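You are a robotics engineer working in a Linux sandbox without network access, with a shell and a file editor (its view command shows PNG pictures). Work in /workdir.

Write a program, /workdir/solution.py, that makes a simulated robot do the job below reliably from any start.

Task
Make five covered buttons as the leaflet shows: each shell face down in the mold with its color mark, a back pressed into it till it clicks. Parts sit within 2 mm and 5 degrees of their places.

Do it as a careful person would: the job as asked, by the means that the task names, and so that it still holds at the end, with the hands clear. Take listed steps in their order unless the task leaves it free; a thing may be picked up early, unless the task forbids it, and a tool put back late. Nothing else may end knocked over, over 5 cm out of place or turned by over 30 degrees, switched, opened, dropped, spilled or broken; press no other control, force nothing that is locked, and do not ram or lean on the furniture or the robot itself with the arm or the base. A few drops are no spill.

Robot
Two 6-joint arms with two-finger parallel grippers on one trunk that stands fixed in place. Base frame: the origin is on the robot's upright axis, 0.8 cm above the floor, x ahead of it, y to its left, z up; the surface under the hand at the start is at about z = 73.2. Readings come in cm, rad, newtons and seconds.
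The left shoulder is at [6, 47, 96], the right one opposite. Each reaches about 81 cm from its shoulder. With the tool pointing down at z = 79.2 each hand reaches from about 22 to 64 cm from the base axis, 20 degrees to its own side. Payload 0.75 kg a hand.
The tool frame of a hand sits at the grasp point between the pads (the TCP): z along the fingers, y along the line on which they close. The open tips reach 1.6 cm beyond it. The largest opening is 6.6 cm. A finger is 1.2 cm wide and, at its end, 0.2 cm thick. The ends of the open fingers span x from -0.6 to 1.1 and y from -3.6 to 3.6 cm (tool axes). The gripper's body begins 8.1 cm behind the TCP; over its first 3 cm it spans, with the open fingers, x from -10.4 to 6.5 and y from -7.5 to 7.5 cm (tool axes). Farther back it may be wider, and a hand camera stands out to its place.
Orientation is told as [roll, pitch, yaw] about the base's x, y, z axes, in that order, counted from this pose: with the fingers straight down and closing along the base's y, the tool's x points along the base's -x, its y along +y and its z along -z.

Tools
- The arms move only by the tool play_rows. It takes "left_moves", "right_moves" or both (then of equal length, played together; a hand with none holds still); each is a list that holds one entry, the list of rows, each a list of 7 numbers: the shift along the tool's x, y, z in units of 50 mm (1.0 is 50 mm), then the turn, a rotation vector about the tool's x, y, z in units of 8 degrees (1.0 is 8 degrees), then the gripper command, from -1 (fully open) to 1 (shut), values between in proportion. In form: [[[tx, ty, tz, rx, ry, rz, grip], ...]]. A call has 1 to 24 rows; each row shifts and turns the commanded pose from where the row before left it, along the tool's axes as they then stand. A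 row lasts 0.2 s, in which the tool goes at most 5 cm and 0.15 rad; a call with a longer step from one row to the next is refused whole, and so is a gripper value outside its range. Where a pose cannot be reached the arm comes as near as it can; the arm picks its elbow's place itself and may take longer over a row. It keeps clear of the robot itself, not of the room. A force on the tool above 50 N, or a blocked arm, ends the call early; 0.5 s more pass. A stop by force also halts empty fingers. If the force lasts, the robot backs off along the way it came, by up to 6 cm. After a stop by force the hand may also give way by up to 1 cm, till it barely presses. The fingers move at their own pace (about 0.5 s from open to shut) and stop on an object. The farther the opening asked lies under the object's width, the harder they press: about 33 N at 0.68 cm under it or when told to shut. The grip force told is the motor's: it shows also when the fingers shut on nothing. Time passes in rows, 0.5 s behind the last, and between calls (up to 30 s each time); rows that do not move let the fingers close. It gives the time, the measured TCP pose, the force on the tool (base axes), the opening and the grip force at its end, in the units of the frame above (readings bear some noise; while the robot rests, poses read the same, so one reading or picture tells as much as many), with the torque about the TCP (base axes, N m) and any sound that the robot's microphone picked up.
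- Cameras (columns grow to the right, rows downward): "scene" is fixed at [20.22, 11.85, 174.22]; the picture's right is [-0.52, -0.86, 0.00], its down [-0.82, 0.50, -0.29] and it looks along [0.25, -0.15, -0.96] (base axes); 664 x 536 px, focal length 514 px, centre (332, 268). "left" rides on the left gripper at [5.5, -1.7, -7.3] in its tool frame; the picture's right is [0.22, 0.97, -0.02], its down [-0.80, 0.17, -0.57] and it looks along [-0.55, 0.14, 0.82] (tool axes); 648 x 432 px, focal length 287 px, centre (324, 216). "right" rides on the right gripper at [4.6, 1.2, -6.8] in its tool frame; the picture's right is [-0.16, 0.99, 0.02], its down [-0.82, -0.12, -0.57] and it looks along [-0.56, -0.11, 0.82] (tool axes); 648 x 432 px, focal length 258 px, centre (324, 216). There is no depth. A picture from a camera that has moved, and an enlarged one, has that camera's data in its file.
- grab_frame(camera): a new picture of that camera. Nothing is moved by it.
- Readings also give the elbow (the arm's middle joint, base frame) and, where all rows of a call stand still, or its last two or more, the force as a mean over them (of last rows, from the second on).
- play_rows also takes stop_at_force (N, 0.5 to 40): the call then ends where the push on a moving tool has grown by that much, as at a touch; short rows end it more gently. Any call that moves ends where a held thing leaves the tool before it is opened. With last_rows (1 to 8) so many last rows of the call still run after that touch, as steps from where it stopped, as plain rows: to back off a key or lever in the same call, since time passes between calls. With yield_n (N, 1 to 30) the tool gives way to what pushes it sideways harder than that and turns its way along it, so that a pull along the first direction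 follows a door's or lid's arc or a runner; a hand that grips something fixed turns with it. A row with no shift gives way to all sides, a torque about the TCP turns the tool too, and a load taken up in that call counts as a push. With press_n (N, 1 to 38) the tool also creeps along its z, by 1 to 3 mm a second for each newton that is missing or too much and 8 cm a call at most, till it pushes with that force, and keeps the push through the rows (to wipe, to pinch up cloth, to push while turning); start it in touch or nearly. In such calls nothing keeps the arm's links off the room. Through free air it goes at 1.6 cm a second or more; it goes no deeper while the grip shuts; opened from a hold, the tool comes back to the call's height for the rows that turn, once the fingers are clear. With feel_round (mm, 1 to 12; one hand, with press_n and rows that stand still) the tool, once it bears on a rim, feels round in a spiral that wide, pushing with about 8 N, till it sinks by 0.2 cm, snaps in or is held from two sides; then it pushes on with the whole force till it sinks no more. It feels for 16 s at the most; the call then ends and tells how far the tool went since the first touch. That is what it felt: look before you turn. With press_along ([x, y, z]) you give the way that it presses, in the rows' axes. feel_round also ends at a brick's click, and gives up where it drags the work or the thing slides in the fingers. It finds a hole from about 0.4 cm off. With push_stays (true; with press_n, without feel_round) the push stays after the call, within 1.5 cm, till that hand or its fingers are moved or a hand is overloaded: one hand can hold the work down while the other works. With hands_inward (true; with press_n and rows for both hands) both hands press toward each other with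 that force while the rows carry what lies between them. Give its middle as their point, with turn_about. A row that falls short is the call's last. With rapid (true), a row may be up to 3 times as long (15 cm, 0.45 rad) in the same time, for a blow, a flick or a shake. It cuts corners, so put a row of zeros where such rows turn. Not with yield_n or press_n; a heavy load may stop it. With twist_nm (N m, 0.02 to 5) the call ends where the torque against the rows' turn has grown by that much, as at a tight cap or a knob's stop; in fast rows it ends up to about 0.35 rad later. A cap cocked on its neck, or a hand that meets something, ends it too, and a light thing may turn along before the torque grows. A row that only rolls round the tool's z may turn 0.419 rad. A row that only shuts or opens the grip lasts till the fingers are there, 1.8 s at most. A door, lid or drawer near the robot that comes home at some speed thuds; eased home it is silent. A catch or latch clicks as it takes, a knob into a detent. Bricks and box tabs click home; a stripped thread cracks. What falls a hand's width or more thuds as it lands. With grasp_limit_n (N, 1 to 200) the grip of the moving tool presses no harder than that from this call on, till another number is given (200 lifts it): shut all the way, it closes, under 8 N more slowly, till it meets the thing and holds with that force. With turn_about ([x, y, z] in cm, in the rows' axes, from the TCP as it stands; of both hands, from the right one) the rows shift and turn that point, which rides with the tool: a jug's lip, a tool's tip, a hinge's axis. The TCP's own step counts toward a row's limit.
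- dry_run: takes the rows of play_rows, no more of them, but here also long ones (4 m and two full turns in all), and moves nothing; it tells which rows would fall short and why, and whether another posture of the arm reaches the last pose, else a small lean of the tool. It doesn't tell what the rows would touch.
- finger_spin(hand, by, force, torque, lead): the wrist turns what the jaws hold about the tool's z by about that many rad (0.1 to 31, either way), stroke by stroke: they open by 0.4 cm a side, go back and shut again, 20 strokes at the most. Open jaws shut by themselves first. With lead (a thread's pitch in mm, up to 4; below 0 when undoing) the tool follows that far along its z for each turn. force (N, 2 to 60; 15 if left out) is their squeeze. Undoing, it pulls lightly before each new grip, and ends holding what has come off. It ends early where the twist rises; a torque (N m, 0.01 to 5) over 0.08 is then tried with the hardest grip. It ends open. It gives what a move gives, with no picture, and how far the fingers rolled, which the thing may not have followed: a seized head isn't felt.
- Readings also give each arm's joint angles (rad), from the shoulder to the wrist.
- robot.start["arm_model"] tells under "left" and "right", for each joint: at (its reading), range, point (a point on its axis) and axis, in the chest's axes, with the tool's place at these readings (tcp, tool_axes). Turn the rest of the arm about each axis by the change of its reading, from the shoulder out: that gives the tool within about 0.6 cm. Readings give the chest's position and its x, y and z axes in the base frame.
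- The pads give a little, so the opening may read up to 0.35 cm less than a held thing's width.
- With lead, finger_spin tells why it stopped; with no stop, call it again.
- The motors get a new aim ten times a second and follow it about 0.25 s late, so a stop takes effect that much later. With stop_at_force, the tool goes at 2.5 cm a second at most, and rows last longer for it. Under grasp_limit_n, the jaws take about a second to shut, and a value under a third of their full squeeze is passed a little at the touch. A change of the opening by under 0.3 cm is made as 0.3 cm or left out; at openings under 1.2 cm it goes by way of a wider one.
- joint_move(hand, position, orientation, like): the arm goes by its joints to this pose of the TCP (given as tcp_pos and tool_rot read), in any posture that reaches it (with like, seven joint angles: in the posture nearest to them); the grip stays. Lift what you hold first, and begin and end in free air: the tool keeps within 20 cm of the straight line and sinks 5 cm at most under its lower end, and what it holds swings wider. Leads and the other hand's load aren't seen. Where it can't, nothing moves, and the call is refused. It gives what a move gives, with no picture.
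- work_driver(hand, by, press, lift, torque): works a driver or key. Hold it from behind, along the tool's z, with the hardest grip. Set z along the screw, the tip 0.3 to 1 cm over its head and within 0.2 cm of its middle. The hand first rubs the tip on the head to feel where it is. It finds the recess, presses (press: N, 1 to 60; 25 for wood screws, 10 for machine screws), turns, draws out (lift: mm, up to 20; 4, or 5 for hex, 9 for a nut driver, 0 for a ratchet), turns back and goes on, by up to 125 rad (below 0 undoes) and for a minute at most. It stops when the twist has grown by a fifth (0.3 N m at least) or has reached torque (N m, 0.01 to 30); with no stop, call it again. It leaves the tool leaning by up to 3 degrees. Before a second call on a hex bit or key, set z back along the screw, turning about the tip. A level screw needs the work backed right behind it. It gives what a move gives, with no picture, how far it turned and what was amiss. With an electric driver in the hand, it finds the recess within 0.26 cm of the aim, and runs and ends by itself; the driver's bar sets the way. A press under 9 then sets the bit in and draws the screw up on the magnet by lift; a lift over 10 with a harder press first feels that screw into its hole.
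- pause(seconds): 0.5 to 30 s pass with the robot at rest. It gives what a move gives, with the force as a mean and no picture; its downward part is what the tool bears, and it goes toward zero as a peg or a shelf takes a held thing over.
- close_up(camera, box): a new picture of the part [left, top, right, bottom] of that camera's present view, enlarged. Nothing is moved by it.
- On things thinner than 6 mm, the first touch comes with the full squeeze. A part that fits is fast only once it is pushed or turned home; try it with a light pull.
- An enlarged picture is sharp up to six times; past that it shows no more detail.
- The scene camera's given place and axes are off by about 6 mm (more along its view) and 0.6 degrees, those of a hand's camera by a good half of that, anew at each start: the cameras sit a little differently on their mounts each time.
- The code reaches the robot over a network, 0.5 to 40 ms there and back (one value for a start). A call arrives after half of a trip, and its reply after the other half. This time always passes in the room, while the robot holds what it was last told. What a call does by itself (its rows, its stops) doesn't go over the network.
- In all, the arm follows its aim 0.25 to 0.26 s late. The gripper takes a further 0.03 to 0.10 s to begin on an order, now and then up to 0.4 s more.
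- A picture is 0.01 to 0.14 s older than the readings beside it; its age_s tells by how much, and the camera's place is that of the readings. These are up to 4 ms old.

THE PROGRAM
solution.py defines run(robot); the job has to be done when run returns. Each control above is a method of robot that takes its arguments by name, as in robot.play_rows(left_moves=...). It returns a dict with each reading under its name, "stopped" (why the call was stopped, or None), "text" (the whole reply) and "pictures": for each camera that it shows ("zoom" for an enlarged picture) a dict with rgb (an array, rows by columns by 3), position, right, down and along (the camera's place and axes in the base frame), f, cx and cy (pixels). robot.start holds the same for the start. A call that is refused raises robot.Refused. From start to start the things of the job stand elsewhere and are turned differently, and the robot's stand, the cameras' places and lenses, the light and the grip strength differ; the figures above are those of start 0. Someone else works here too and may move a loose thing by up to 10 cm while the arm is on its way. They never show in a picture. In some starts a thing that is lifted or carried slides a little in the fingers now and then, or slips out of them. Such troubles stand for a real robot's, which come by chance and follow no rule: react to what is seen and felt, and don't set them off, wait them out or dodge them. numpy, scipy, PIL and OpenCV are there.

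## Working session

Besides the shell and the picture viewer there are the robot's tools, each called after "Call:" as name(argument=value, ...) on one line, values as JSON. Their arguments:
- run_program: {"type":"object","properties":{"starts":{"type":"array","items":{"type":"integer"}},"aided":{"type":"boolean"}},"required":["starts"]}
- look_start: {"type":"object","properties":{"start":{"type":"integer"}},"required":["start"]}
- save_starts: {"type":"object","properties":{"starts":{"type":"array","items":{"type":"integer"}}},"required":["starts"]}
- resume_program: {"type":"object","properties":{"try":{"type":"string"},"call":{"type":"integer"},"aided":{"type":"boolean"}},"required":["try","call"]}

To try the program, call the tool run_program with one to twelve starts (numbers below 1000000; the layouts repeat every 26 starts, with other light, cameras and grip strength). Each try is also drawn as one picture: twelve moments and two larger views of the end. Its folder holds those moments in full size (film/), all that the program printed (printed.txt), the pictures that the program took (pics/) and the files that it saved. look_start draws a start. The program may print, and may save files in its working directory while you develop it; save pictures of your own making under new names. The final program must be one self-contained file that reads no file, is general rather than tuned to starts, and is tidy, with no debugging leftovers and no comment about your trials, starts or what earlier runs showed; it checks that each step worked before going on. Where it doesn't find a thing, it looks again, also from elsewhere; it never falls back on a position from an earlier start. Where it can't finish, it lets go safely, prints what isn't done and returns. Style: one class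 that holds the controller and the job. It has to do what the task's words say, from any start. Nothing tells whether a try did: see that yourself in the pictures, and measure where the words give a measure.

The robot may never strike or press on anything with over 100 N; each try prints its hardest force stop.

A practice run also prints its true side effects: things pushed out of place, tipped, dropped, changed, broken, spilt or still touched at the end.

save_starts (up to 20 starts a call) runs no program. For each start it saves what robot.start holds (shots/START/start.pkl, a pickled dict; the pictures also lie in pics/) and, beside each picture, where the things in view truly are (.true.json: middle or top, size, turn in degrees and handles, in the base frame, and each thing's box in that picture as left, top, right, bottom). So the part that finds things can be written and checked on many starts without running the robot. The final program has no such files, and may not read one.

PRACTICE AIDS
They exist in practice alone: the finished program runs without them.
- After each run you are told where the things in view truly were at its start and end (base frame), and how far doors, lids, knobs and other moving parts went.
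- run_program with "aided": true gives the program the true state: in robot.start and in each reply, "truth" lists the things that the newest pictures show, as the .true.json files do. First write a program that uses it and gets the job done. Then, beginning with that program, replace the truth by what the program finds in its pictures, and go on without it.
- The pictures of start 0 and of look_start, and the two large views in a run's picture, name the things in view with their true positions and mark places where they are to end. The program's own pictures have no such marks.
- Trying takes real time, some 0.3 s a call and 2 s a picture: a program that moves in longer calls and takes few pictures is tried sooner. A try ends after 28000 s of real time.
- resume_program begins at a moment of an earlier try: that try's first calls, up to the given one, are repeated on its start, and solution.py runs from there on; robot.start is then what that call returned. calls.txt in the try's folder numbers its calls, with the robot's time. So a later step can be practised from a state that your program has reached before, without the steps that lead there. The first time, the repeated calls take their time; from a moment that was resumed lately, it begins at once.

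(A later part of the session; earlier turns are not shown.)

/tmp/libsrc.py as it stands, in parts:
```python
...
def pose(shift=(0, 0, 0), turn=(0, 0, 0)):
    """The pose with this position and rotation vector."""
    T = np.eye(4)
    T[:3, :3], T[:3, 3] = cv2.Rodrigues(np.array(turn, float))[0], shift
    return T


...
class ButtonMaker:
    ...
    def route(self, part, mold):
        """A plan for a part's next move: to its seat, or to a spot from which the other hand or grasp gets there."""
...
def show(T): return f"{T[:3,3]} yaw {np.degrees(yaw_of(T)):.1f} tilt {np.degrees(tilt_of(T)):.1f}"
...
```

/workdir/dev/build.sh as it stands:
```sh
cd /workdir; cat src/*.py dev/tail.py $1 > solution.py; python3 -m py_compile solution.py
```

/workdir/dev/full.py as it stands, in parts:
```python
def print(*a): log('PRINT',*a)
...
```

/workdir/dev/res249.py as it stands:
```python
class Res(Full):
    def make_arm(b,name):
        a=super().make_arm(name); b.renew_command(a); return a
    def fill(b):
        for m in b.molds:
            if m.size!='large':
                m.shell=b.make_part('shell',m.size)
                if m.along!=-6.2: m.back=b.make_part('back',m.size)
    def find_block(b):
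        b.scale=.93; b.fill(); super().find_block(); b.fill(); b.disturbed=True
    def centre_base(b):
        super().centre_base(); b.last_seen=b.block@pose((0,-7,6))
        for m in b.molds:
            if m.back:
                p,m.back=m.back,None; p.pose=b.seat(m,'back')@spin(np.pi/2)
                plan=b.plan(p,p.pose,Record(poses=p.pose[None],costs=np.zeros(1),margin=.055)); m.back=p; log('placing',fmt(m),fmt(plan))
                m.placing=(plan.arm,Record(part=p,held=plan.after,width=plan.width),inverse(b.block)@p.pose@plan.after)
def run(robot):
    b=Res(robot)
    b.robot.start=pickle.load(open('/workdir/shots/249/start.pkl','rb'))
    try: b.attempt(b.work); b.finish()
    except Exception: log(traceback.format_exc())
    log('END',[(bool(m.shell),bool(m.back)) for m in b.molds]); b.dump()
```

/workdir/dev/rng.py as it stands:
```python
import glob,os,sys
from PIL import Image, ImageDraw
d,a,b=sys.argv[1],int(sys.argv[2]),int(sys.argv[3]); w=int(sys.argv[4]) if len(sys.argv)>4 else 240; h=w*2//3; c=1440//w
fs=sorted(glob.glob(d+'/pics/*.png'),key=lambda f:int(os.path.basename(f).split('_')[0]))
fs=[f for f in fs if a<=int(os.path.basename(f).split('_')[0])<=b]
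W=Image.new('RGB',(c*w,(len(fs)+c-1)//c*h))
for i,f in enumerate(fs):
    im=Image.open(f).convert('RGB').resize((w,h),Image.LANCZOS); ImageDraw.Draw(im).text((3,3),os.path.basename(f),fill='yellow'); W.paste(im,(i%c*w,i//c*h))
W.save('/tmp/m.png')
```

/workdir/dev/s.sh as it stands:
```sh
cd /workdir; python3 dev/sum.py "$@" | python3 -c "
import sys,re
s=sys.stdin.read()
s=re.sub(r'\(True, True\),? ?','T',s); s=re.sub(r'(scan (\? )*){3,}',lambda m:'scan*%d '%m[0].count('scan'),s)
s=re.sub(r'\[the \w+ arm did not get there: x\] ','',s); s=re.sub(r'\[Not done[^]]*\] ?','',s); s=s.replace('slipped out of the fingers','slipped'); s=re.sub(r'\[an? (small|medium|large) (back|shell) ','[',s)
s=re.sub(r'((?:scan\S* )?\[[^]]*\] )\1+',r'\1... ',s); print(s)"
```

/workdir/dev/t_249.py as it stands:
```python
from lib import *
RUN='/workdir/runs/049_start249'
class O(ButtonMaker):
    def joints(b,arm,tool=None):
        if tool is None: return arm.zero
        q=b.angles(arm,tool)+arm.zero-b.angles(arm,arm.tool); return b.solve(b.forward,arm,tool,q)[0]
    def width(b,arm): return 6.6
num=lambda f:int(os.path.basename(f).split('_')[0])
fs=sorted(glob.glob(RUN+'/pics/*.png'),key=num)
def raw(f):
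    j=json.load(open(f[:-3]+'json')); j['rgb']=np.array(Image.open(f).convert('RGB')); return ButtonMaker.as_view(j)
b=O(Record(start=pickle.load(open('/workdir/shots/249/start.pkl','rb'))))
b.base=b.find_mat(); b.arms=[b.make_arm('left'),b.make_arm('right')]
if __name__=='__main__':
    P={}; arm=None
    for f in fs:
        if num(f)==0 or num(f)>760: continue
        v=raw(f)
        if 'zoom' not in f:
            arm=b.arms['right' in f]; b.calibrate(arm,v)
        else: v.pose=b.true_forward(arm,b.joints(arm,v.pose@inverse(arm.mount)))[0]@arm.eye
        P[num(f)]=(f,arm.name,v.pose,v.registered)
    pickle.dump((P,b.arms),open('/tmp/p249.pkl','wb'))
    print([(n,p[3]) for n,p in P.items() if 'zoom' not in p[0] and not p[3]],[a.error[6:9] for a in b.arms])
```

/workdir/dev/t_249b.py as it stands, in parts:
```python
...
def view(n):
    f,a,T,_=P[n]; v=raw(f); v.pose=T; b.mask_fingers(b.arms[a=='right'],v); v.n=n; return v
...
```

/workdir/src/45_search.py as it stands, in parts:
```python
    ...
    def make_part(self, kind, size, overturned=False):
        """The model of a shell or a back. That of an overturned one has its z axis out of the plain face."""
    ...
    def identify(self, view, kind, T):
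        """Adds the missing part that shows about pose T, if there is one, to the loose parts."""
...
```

View /workdir/runs/054_start249/film.png

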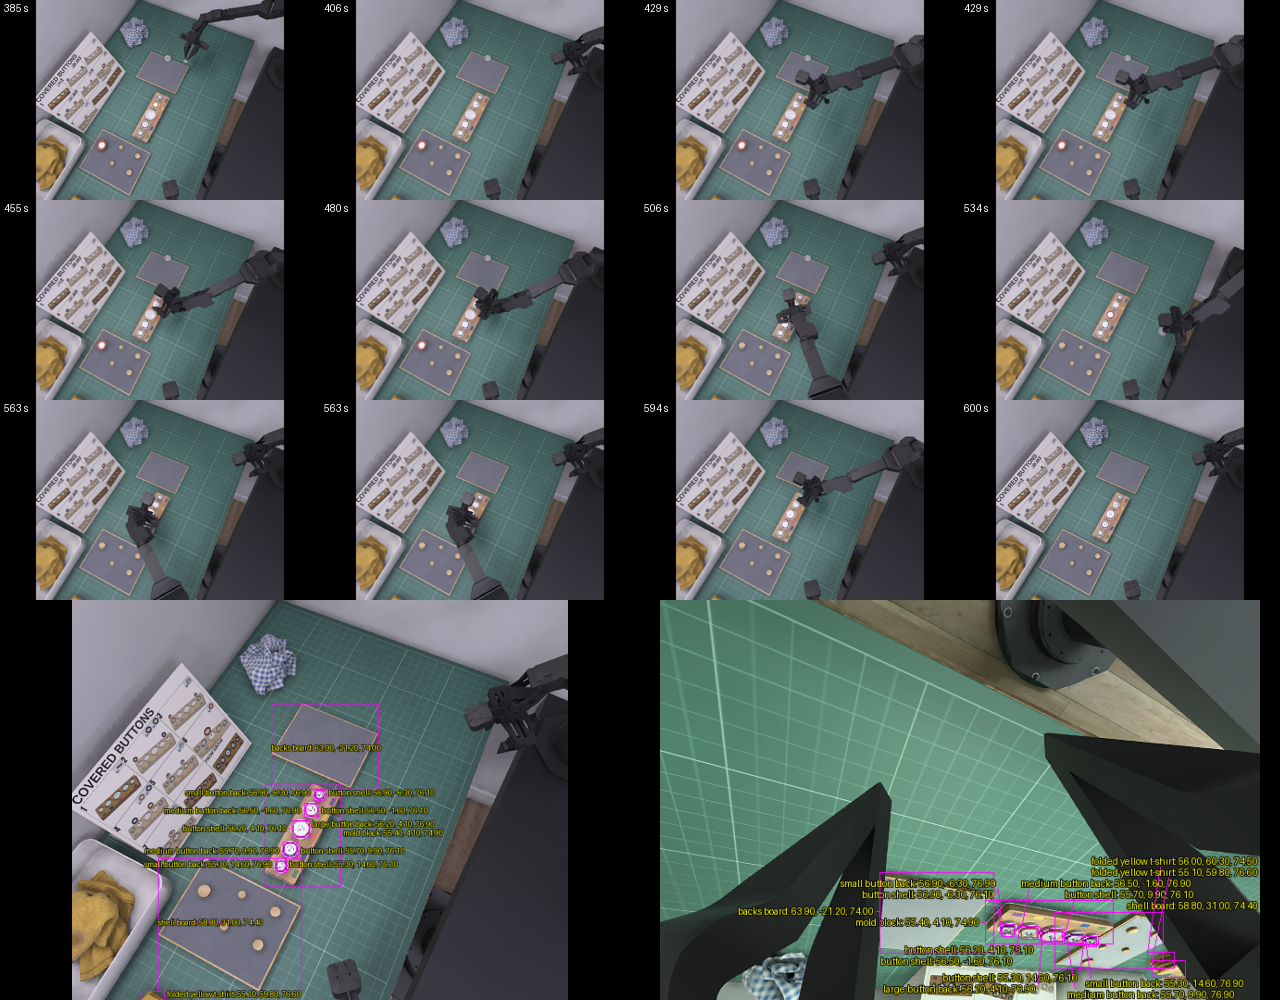

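```bash
cd /workdir/dev && cat > t_249e.py <<'E'
from t_249b import *
for m in b.molds:
    if m.size!='large':
        m.shell=b.make_part('shell',m.size)
        if m.along!=-6.2: m.back=b.make_part('back',m.size)
for n in (438,462,579,651,673,457,500,514,516,551):
    v=view(n); ray=v.pose[:3,:3]@np.r_[(324,216)-v.centre,v.f]; e=v.pose[:3,3]; T=pose(e+ray*(1-e[2])/ray[2])
    b.loose=[]; b.missing=lambda k:['medium','small','large']; b.identify(v,'back',T)
    print(n,[(p.name,p.overturned,show(p.pose)) for p in b.loose],end=' ')
    if b.loose: r=b.route(b.loose[0],b.molds[3]); print(r.arm.name,round(r.cost),'pitch %.0f'%np.degrees(np.arcsin(-r.after[2,0])),end='')
    print()
E
python3 t_249e.py; cd ..; sed 's/inverse(b.block)@p.pose@plan.after/inverse(b.block)@p.pose@spin(-.14)@plan.after/' dev/res249.py > dev/res249b.py; sh dev/build.sh "dev/full.py dev/res249b.py"
```

```text
438 [('medium back', True, '[48.83 -5.28  1.07] yaw -4.8 tilt 35.7')] right 4 pitch -70
462 [('medium back', True, '[48.81 -5.29  1.08] yaw -4.9 tilt 36.1')] right 3 pitch -70
579 [('medium back', True, '[48.82 -5.29  1.11] yaw -4.8 tilt 35.8')] right 3 pitch -70
651 [('medium back', True, '[48.82 -5.28  1.11] yaw -6.4 tilt 35.8')] right 3 pitch -70
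673 [('medium back', True, '[48.82 -5.29  1.08] yaw -10.0 tilt 36.1')] right 5 pitch -70
457 [] 
500 [] 
514 [] 
516 [] 
551 [] 
```

Call:
resume_program(try="049_start249", call=382)

```text
start 249: the program ran to its end; ended at 778 s after 373 calls; force stops 1, the hardest at 66 N; side effects: none; picture: runs/055_start249/film.png
truly, at the start (base frame, cm): mold block middle [55.4, 4.1, 74.9], turned -86.0 degrees; button shell middle [59.1, 32.8, 75.7], turned -86.0 degrees; button shell middle [50.9, 24.1, 75.7], turned -86.0 degrees; button shell middle [68.0, 28.7, 75.7], turned -86.0 degrees; button shell middle [50.5, 32.9, 75.7], turned -91.0 degrees; button shell middle [59.7, 24.8, 75.7], turned -86.0 degrees; small button back middle [48.5, -14.4, 74.1], turned 166.0 degrees; medium button back middle [54.3, -29.4, 75.1], turned 178.0 degrees; large button back middle [66.0, -30.2, 75.1], turned 56.0 degrees; medium button back middle [55.8, -16.0, 75.1], turned -76.0 degrees; small button back middle [53.4, -25.6, 75.1], turned 134.0 degrees; shell board middle [58.8, 31.0, 74.4], turned -86.0 degrees
truly, at the end (base frame, cm): mold block middle [55.4, 4.1, 74.9], turned -86.0 degrees; button shell middle [55.3, 14.6, 76.1], turned -111.0 degrees; button shell middle [55.6, 10.0, 76.1], turned -103.0 degrees; button shell middle [56.2, 4.2, 76.1], turned -122.0 degrees; button shell middle [56.5, -1.6, 76.1], turned 178.0 degrees; button shell middle [56.9, -6.2, 76.1], turned -117.0 degrees; small button back middle [55.3, 14.6, 76.9], turned -94.0 degrees; medium button back middle [56.5, -1.6, 76.9], turned 96.0 degrees; large button back middle [56.2, 4.2, 76.9], turned 94.0 degrees; medium button back middle [55.6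, 10.0, 76.9], turned -93.0 degrees; small button back middle [56.9, -6.2, 76.9], turned 95.0 degrees; shell board middle [58.8, 31.0, 74.4], turned -86.0 degrees; folded yellow t-shirt middle [55.1, 59.8, 76.6], turned -84.0 degrees; folded yellow t-shirt middle [56.0, 60.3, 74.5], turned -87.0 degrees; backs board middle [63.9, -21.2, 74.0], turned -86.0 degrees
```

```bash
cd /workdir && sh dev/s.sh runs/055_*; grep -n -A19 '^review' runs/055_*/log.txt | grep -v fit_block | cut -c1-150 | head -50
```

```text
== runs/055_start249 
 34 -6.2b scan scan r30p40E ? !74 topped in row 1 (right hand): the force on the tool passed its limit HF0.09/1 [does not show clearly in the fingers] HF0.09/1 scan r30p40E 
 136 0.0s scan l2p30 !157 stopped in row 2 (left hand): the held thing left the tool; the comm [the left arm did not get there: stopped in row 2 (] [slipped] scan l3p30 [the fingers missed a large shell] l3p35 
 212 0.0b r11p25> l5p35 HF0.04/0 [does not show clearly in the fingers] HF0.04/0 !265 stopped in row 3 (left hand): the held thing left the tool; the comm [the left arm did not get there: stopped in row 3 (] [slipped] scan l5p35 
 306 0.0b STRAIGHTENn=313 STRAIGHTENn=332 STRAIGHTENn=359 [All five buttons are made.] 
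 END [TTTTT]

363:review n=306 t=724 cpu=56 mold11.2
367-    rec v313 small back 1 ([55.7  10.47  3.09] yaw 90.6 tilt 0.1 0.78) 
368-straighten n=313 t=728 cpu=56 left [55.69 10.39  3.48] yaw 81.9 tilt 165.0 small back 0.47
369-    stays 315 True part 0.68 [ 0.01 -0.01 -0.01]
370-    settle 317 2 [-0.04 -0.02  0.06] Fz 3.50
371-    settle 319 2 [0.01 0.02 0.09] Fz 3.80
372-    grip 320 0.37 21.60
373-    grip 322 1.67 0.00
374-    rec v326 small back 1 ([55.65 10.52  3.09] yaw -98.3 tilt 0.2 0.74) 
375:review n=326 t=738 cpu=57 mold6.2
379-    rec v332 medium back 1 ([55.64  5.77  3.07] yaw 89.9 tilt 0.1 0.69) 
380-straighten n=332 t=741 cpu=58 left [55.62  5.64  3.55] yaw 82.0 tilt 155.0 medium back 0.47
381-    stays 334 True part 0.56 [0.01 0.01 0.01]
382-    settle 336 2 [ 0.05 -0.05 -0.03] Fz 1.80
383-    settle 339 3 [-0.03  0.12 -0.03] Fz 2.60
384-    grip 340 0.37 22.30
385-    grip 342 1.67 0.00
386-    rec v346 medium back 1 ([55.64  5.86  3.07] yaw 82.5 tilt 0.1 0.71) 
387:review n=346 t=752 cpu=58 mold-6.2
391-    rec v353 medium back 1 ([55.63 -5.83  3.03] yaw -89.5 tilt 0.2 0.72) 
392:review n=353 t=760 cpu=59 mold-11.2
396-    rec v359 small back 1 ([ 55.6  -10.46   3.07] yaw -89.6 tilt 0.5 0.73) 
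397-straighten n=359 t=763 cpu=59 right [ 55.77 -10.49   3.63] yaw 171.8 tilt 145.0 small back 1.21
398-    stays 361 True part 0.55 [-0.02  0.01  0.02]
399-    settle 362 1 [ 0.06 -0.03  0.27] Fz 2.40
400-    settle 365 3 [0.07 0.05 0.  ] Fz 2.30
401-    grip 366 1.12 21.80
402-    grip 368 2.42 0.00
403-    rec v372 small back 1 ([ 55.61 -10.41   3.05] yaw 90.9 tilt 0.3 0.68) 
404-PRINT All five buttons are made.
405-END [(True, True), (True, True), (True, True), (True, True), (True, True)]
```

```bash
cd /workdir && grep -v 'colour\|fit_block' runs/055_start249/log.txt | awk '/^take/ && !s {s=1} s' | head -42 | cut -c1-170; grep -n 'held' runs/055_start249/log.txt | cut -c1-140; sed -n 68,78p runs/055_start249/calls.txt | tr '\n' ';'; ls runs/055_start249/pics | grep png | sort -n | tr '\n' ' ' | cut -c1-900
```

```text
take n=51 t=468 cpu=32 medium back mold-6.2
    route 51 medium back mold-6.2 -> plan(right 30.3 w1.2 pitch40 skew0 z0.51 rest=False)
    rec v55 medium back 1 ([ 61.26 -31.85   1.26] yaw 74.6 tilt 0.1 0.74) 
    stays 57 True part 0.37 [-0.09  0.01 -0.05]
    settle 60 3 [0.08 0.06 0.05] Fz 2.60
    settle 62 2 [-0.07 -0.02 -0.03] Fz 3.70
    grip 63 1.12 21.80
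press_back n=63 t=487 cpu=35 right mold-6.2
    spot_block 66 v66 (0.93) -> ([55.67  0.03  2.7 ] yaw 0.0 tilt 0.0 0.94)
    held 68 True [0.61 0.61 0.61] [ 0.03  0.09 -0.03] [0. 1. 0.] [55.05 -5.64  5.67] yaw 90.2 tilt 0.6 
  look 70 right sure False [ 0.   -0.03 -0.01] [0.05 0.02 0.02]
    stays 70 True block 0.50 [ 0.   -0.01  0.  ]
    settle 73 3 [0.03 0.02 0.04] Fz 3.60
  !! call 74 stopped in row 1 (right hand): the force on the tool passed its limit at 66 N (the readings are from after the stop); the commanded pose is now the measured 
    settle 74 1 [ 0.46 -0.18  0.61] Fz -1.90
    held 80 False [0.18 0.24 0.28] [ 0.03  0.09 -0.03] [0. 1. 0.] [55.67 -5.64  7.82] yaw 90.1 tilt 1.0 
PRINT Trying again: a medium back does not show clearly in the fingers
drop_off n=80 t=499 cpu=36 right
    held 82 False [0.18 0.19 0.24] [ 0.03  0.09 -0.03] [0. 1. 0.] [55.67 -5.65  7.81] yaw 90.2 tilt 1.0 
    settle 87 2 [0.   0.27 0.64] Fz 11.40
    grip 89 2.42 0.00
scan n=93 t=517 cpu=37 left back
    rec v95 medium back 1 ([35.44 -1.97  0.36] yaw 74.2 tilt 0.2 0.69) 
take n=95 t=517 cpu=38 medium back mold-6.2
    route 95 medium back mold-6.2 -> plan(right 30.4 w1.2 pitch40 skew0 z0.51 rest=False)
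    rec v100 medium back 1 ([35.46 -1.96  0.31] yaw 74.7 tilt 0.3 0.78) 
    stays 102 True part 0.41 [-0.04  0.01  0.01]
    settle 105 3 [0.01 0.05 0.13] Fz 4.60
    settle 110 5 [-0.02 -0.   -0.05] Fz -5.80
    grip 111 1.12 21.60
press_back n=111 t=537 cpu=41 right mold-6.2
    held 116 True [0.64 0.64 0.64] [-0.04  0.02 -0.  ] [ 1. -1. -0.] [55.86 -6.06  6.07] yaw 89.9 tilt 1.1 
    stays 118 True block 0.49 [ 0.03 -0.   -0.03]
    settle 120 2 [ 0.01  0.02 -0.01] Fz 2.70
    settle 122 2 [-0.07 -0.01  0.08] Fz 3.70
      press 123 [-0.06  0.01  0.03] [-3.9, -5.3, 7.8]
      press 124 [-0.06 -0.01  0.03] [-0.5, -1.3, 9.1]
      press 125 [-0.06 -0.04  0.02] [4.5, 3.0, 13.4]
      press 126 [-0.05 -0.05 -0.  ] [-3.9, -6.0, 19.6]
      press 127 [-0.04 -0.06  0.02] [6.6, 6.4, 20.7]
  !! call 128 None ['heard: snap']
      press 128 [-0.04 -0.07 -0.08] [1.1, -1.0, 23.4]
142:    held 68 True [0.61 0.61 0.61] [ 0.03  0.09 -0.03] [0. 1. 0.] [55.05 -5.64  5.67] yaw 90.2 tilt 0.6 
151:    held 80 False [0.18 0.24 0.28] [ 0.03  0.09 -0.03] [0. 1. 0.] [55.67 -5.64  7.82] yaw 90.1 tilt 1.0 
154:    held 82 False [0.18 0.19 0.24] [ 0.03  0.09 -0.03] [0. 1. 0.] [55.67 -5.65  7.81] yaw 90.2 tilt 1.0 
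183:    held 116 True [0.64 0.64 0.64] [-0.04  0.02 -0.  ] [ 1. -1. -0.] [55.86 -6.06  6.07] yaw 89.9 tilt 1.1 
226:  !! call 157 stopped in row 2 (left hand): the held thing left the tool; the commanded pose is now the measured one []
227:PRINT Trying again: the left arm did not get there: stopped in row 2 (left hand): the held thing left the tool; the commanded pose is no
270:    held 199 True [0.8  0.81 0.81] [ 0.08  0.01 -0.08] [-1.  1.  0.] [55.77  0.47  6.22] yaw -45.1 tilt 1.7 
286:    held 233 True [0.76 0.76 0.76] [ 0.04  0.01 -0.04] [-0. -0. -0.] [30.45 -1.94  3.27] yaw 29.7 tilt 0.9 
304:    held 261 False [0.17 0.25 0.22] [-0.02  0.   -0.04] [0. 0. 0.] [56.3   0.29  6.13] yaw 90.3 tilt 1.0 
307:    held 263 False [0.13 0.38 0.39] [-0.02  0.   -0.04] [0. 0. 0.] [56.29  0.29  6.12] yaw 90.3 tilt 1.0 
308:  !! call 265 stopped in row 3 (left hand): the held thing left the tool; the commanded pose is now the measured one []
309:PRINT Trying again: the left arm did not get there: stopped in row 3 (left hand): the held thing left the tool; the commanded pose is no
340:    held 286 True [0.61 0.6  0.61] [0.05 0.01 0.02] [ 0. -0. -0.] [55.64 -0.17  6.26] yaw 89.9 tilt 0.6 
68 77.2 s close_up;69 78.3 s play_rows;70 79.6 s play_rows;71 80.5 s play_rows;72 80.6 s grab_frame;73 80.6 s close_up;74 81.7 s play_rows;75 81.7 s grab_frame;76 82.5 s play_rows;77 83.5 s play_rows;78 84.2 s play_rows;425_left.png 426_right.png 429_right.png 431_right.png 433_right.png 435_right.png 436_zoom.png 440_left.png 442_left.png 444_left.png 446_left.png 447_zoom.png 449_left.png 453_right.png 454_zoom.png 457_left.png 458_zoom.png 461_right.png 462_zoom.png 463_zoom.png 465_zoom.png 466_zoom.png 467_zoom.png 468_zoom.png 469_zoom.png 470_zoom.png 472_right.png 473_zoom.png 474_zoom.png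 475_zoom.png 476_zoom.png 480_right.png 481_zoom.png 483_right.png 492_right.png 493_zoom.png 494_zoom.png 496_right.png 504_right.png 505_zoom.png 506_zoom.png 507_right.png 508_zoom.png 511_right.png 521_left.png 522_zoom.png 526_right.png 527_zoom.png 529_right.png 542_right.png 543_zoom.png 544_zoom.png 546_right.png 563_right.png 564_zoom.png 568_left.png 569_zoom.png 570_zoom.png 573_left.png 574_zoom.png 576_left.png 589_left.png 590_zoom.png 591_zoom.png 594_left.png 595_zoom.png 597_left.png 613_left.
```

```bash
cd /workdir && python3 dev/rng.py runs/055_start249 492 508 360; cp /tmp/m.png /tmp/m1.png;  ls runs/055_start249/pics | grep png | sort -n | awk -F_ '$1>670 && $1<730' | tr '\n' ' '; sed -n 135,152p runs/055_start249/log.txt | cut -c1-200;  sed -n 296,304p runs/055_start249/log.txt | cut -c1-200; python3 dev/rng.py runs/055_start249 682 693 280
```

```text
671_right.png 672_zoom.png 678_left.png 679_zoom.png 681_left.png 691_left.png 692_zoom.png 693_zoom.png 694_left.png 695_zoom.png 701_right.png 702_zoom.png 707_left.png 708_zoom.png 710_left.png 717_left.png 718_zoom.png 719_zoom.png 721_left.png     grip 63 1.12 21.80
press_back n=63 t=487 cpu=35 right mold-6.2
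    fit_block 66 (v66) 0.25 -> ([55.68 -0.01  2.72] yaw 0.0 tilt 0.0 0.49)
    spot_block 66 v66 (0.93) -> ([55.67  0.03  2.7 ] yaw 0.0 tilt 0.0 0.94)
    fit_block 66 (v66) 0.40 -> ([55.68 -0.01  2.72] yaw 0.0 tilt 0.0 0.49)
    fit_block 67 (v66 v67) 0.08 -> ([55.67 -0.01  2.73] yaw -0.1 tilt 0.0 0.49)
    fit_block 67 (v67) 0.08 -> ([55.66 -0.    2.74] yaw -0.2 tilt 0.0 0.51)
    held 68 True [0.61 0.61 0.61] [ 0.03  0.09 -0.03] [0. 1. 0.] [55.05 -5.64  5.67] yaw 90.2 tilt 0.6 
  look 70 right sure False [ 0.   -0.03 -0.01] [0.05 0.02 0.02]
    stays 70 True block 0.50 [ 0.   -0.01  0.  ]
    settle 73 3 [0.03 0.02 0.04] Fz 3.60
  !! call 74 stopped in row 1 (right hand): the force on the tool passed its limit at 66 N (the readings are from after the stop); the commanded pose is now the measured one []
    settle 74 1 [ 0.46 -0.18  0.61] Fz -1.90
    fit_block 78 (v78) 0.25 -> ([55.65  0.    2.74] yaw -0.1 tilt 0.0 0.53)
    fit_block 79 (v78 v79) 0.08 -> ([55.64 -0.    2.73] yaw -0.1 tilt 0.0 0.52)
    fit_block 79 (v79) 0.08 -> ([55.64 -0.    2.73] yaw -0.1 tilt 0.0 0.53)
    held 80 False [0.18 0.24 0.28] [ 0.03  0.09 -0.03] [0. 1. 0.] [55.67 -5.64  7.82] yaw 90.1 tilt 1.0 
PRINT Trying again: a medium back does not show clearly in the fingers
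    settle 252 3 [-0.   -0.12  0.09] Fz 1.90
    settle 255 3 [ 0.   -0.04 -0.04] Fz 2.90
    grip 256 0.37 22.10
press_back n=256 t=673 cpu=52 left mold0.0
  look 259 left sure True [ 0.   -0.12  0.06] [ 0.04  0.06 -0.2 ]
    fit_block 259 (v259) 0.25 -> ([55.72  0.01  2.7 ] yaw -0.2 tilt 0.0 0.59)
    fit_block 260 (v259 v260) 0.08 -> ([55.75 -0.04  2.67] yaw -0.4 tilt 0.0 0.59)
    fit_block 260 (v260) 0.08 -> ([55.75 -0.05  2.67] yaw -0.4 tilt 0.0 0.59)
    held 261 False [0.17 0.25 0.22] [-0.02  0.   -0.04] [0. 0. 0.] [56.3   0.29  6.13] yaw 90.3 tilt 1.0 
```

View /tmp/m1.png

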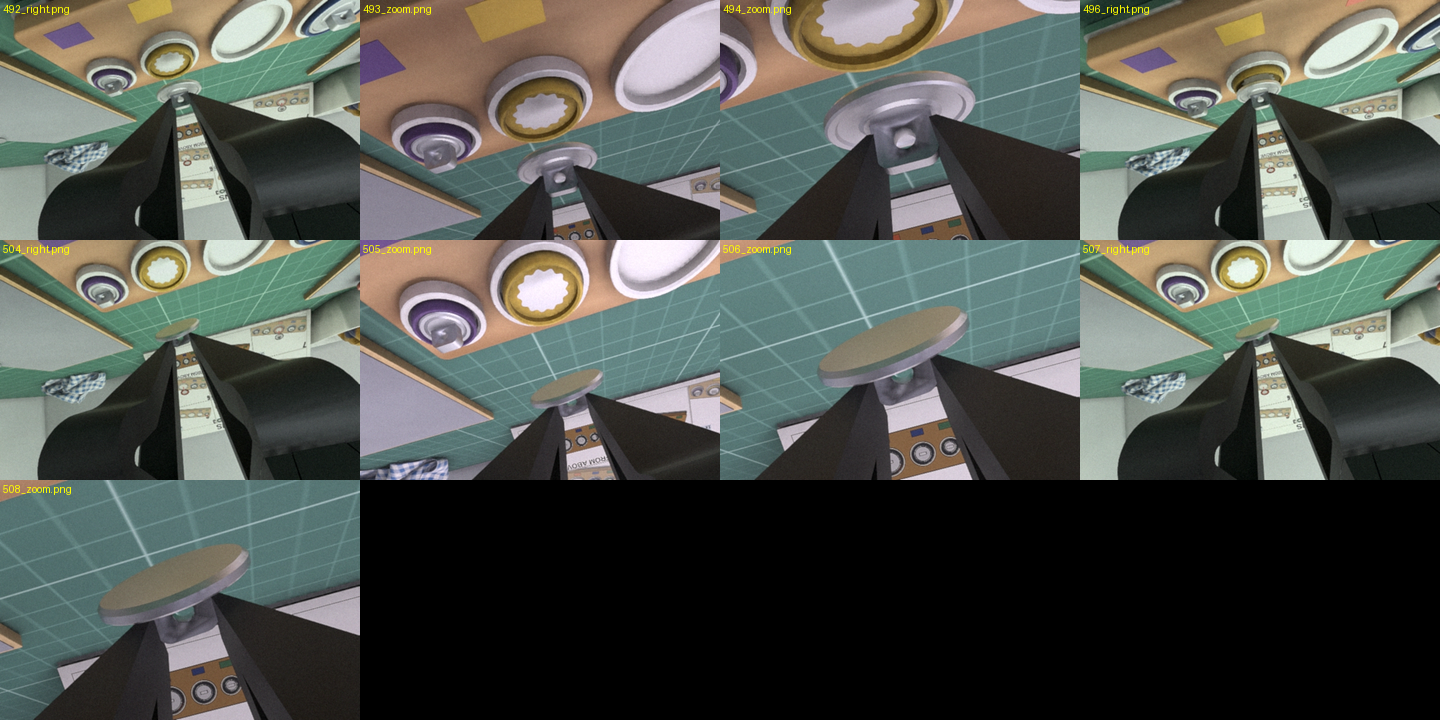

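View /tmp/m.png

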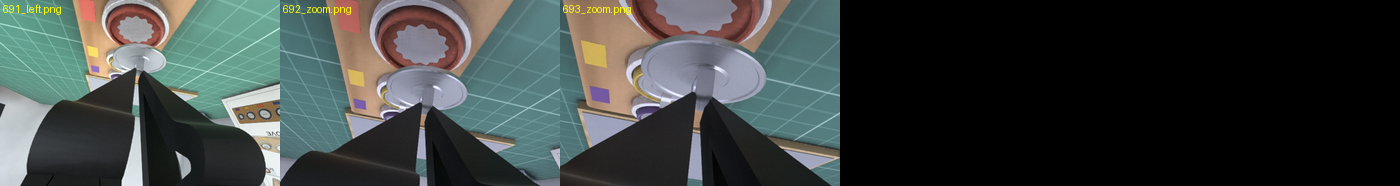

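```bash
cd /workdir && cat src/*.py > solution.py && python3 -m py_compile solution.py && diff solution_v048.py solution.py; grep -n 'open(\|pickle\|truth\|import' solution.py; cp solution.py solution_v056.py; cp -r src src_v056
```

```text
265c265
<         self.molds = [Record(size=size, along=along, mark=None, shell=None, back=None, done=False)
---
>         self.molds = [Record(size=size, along=along, mark=None, shell=None, back=None, placing=None, checked=False)
1034c1034
<             ways.append((True, LEANS, SURE + 0.1))
---
>             ways.append((True, LEANS, SURE))
1050c1050,1051
<         """Whether a supposed overturned part at pose T shows plain cloth of a wanted colour, or bare metal."""
---
>         """Whether a supposed overturned part at pose T shows plain cloth of a wanted colour, or bare metal
>         about a shank's height over the mat or a board."""
1054c1055
<             return mottle < 0.06 and norm(colour) < 0.16
---
>             return mottle < 0.1 and norm(colour) < 0.15 and 0.6 < T[2, 3] < 2.6
1348a1350,1351
>             for mold in self.molds:     # it may have struck a finished button
>                 mold.checked = False
1481c1484
<         """Puts the held part in its seat, lets go, and checks that it sits there."""
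---
>         """Puts the held part in its seat and lets go."""
1488c1491,1492
<         meant = part.pose = hand @ inverse(load.held)
---
>         mold.placing = (arm, load, inverse(self.block) @ hand)
>         part.pose = hand @ inverse(load.held)
1489a1494,1500
>         self.inspect(mold)
> 
>     def inspect(self, mold):
>         """Checks that the part last placed in a mold sits there, and brings a turned shank into line."""
>         arm, load, on_block = mold.placing
>         part, hand = load.part, self.block @ on_block
>         meant = part.pose = hand @ inverse(load.held)
1499c1510
<         mold.done = part.kind == "back"
---
>         mold.checked = part.kind == "back"
1501a1513,1521
>     def review(self, mold):
>         """Goes back to a finished button and inspects it anew."""
>         arm, _, on_block = mold.placing
>         arm.opening = OPEN
>         self.travel(arm, self.lookout(arm, self.block @ on_block, mold.back))
>         if not self.track_block(arm, mold):
>             self.refind_block()
>         self.inspect(mold)
> 
1571c1591
<         """Puts down what is still held, takes the hands clear and tells what is not done."""
---
>         """Empties the hands, looks at the buttons in doubt, takes the hands clear and tells what is not done."""
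1574a1595,1597
>         for mold in self.molds:
>             if mold.back and not mold.checked and not any(arm.load for arm in self.arms):
>                 self.attempt(self.review, mold)
1580c1603
<             elif not mold.done:
---
>             elif not mold.checked:
1582c1605
<         if all(mold.done for mold in self.molds):
---
>         if all(mold.checked for mold in self.molds):
7:from collections import Counter
8:from itertools import combinations, product
9:from types import SimpleNamespace as Record
11:import cv2
12:import numpy as np
13:from scipy import ndimage
14:from scipy.spatial.transform import Rotation
```

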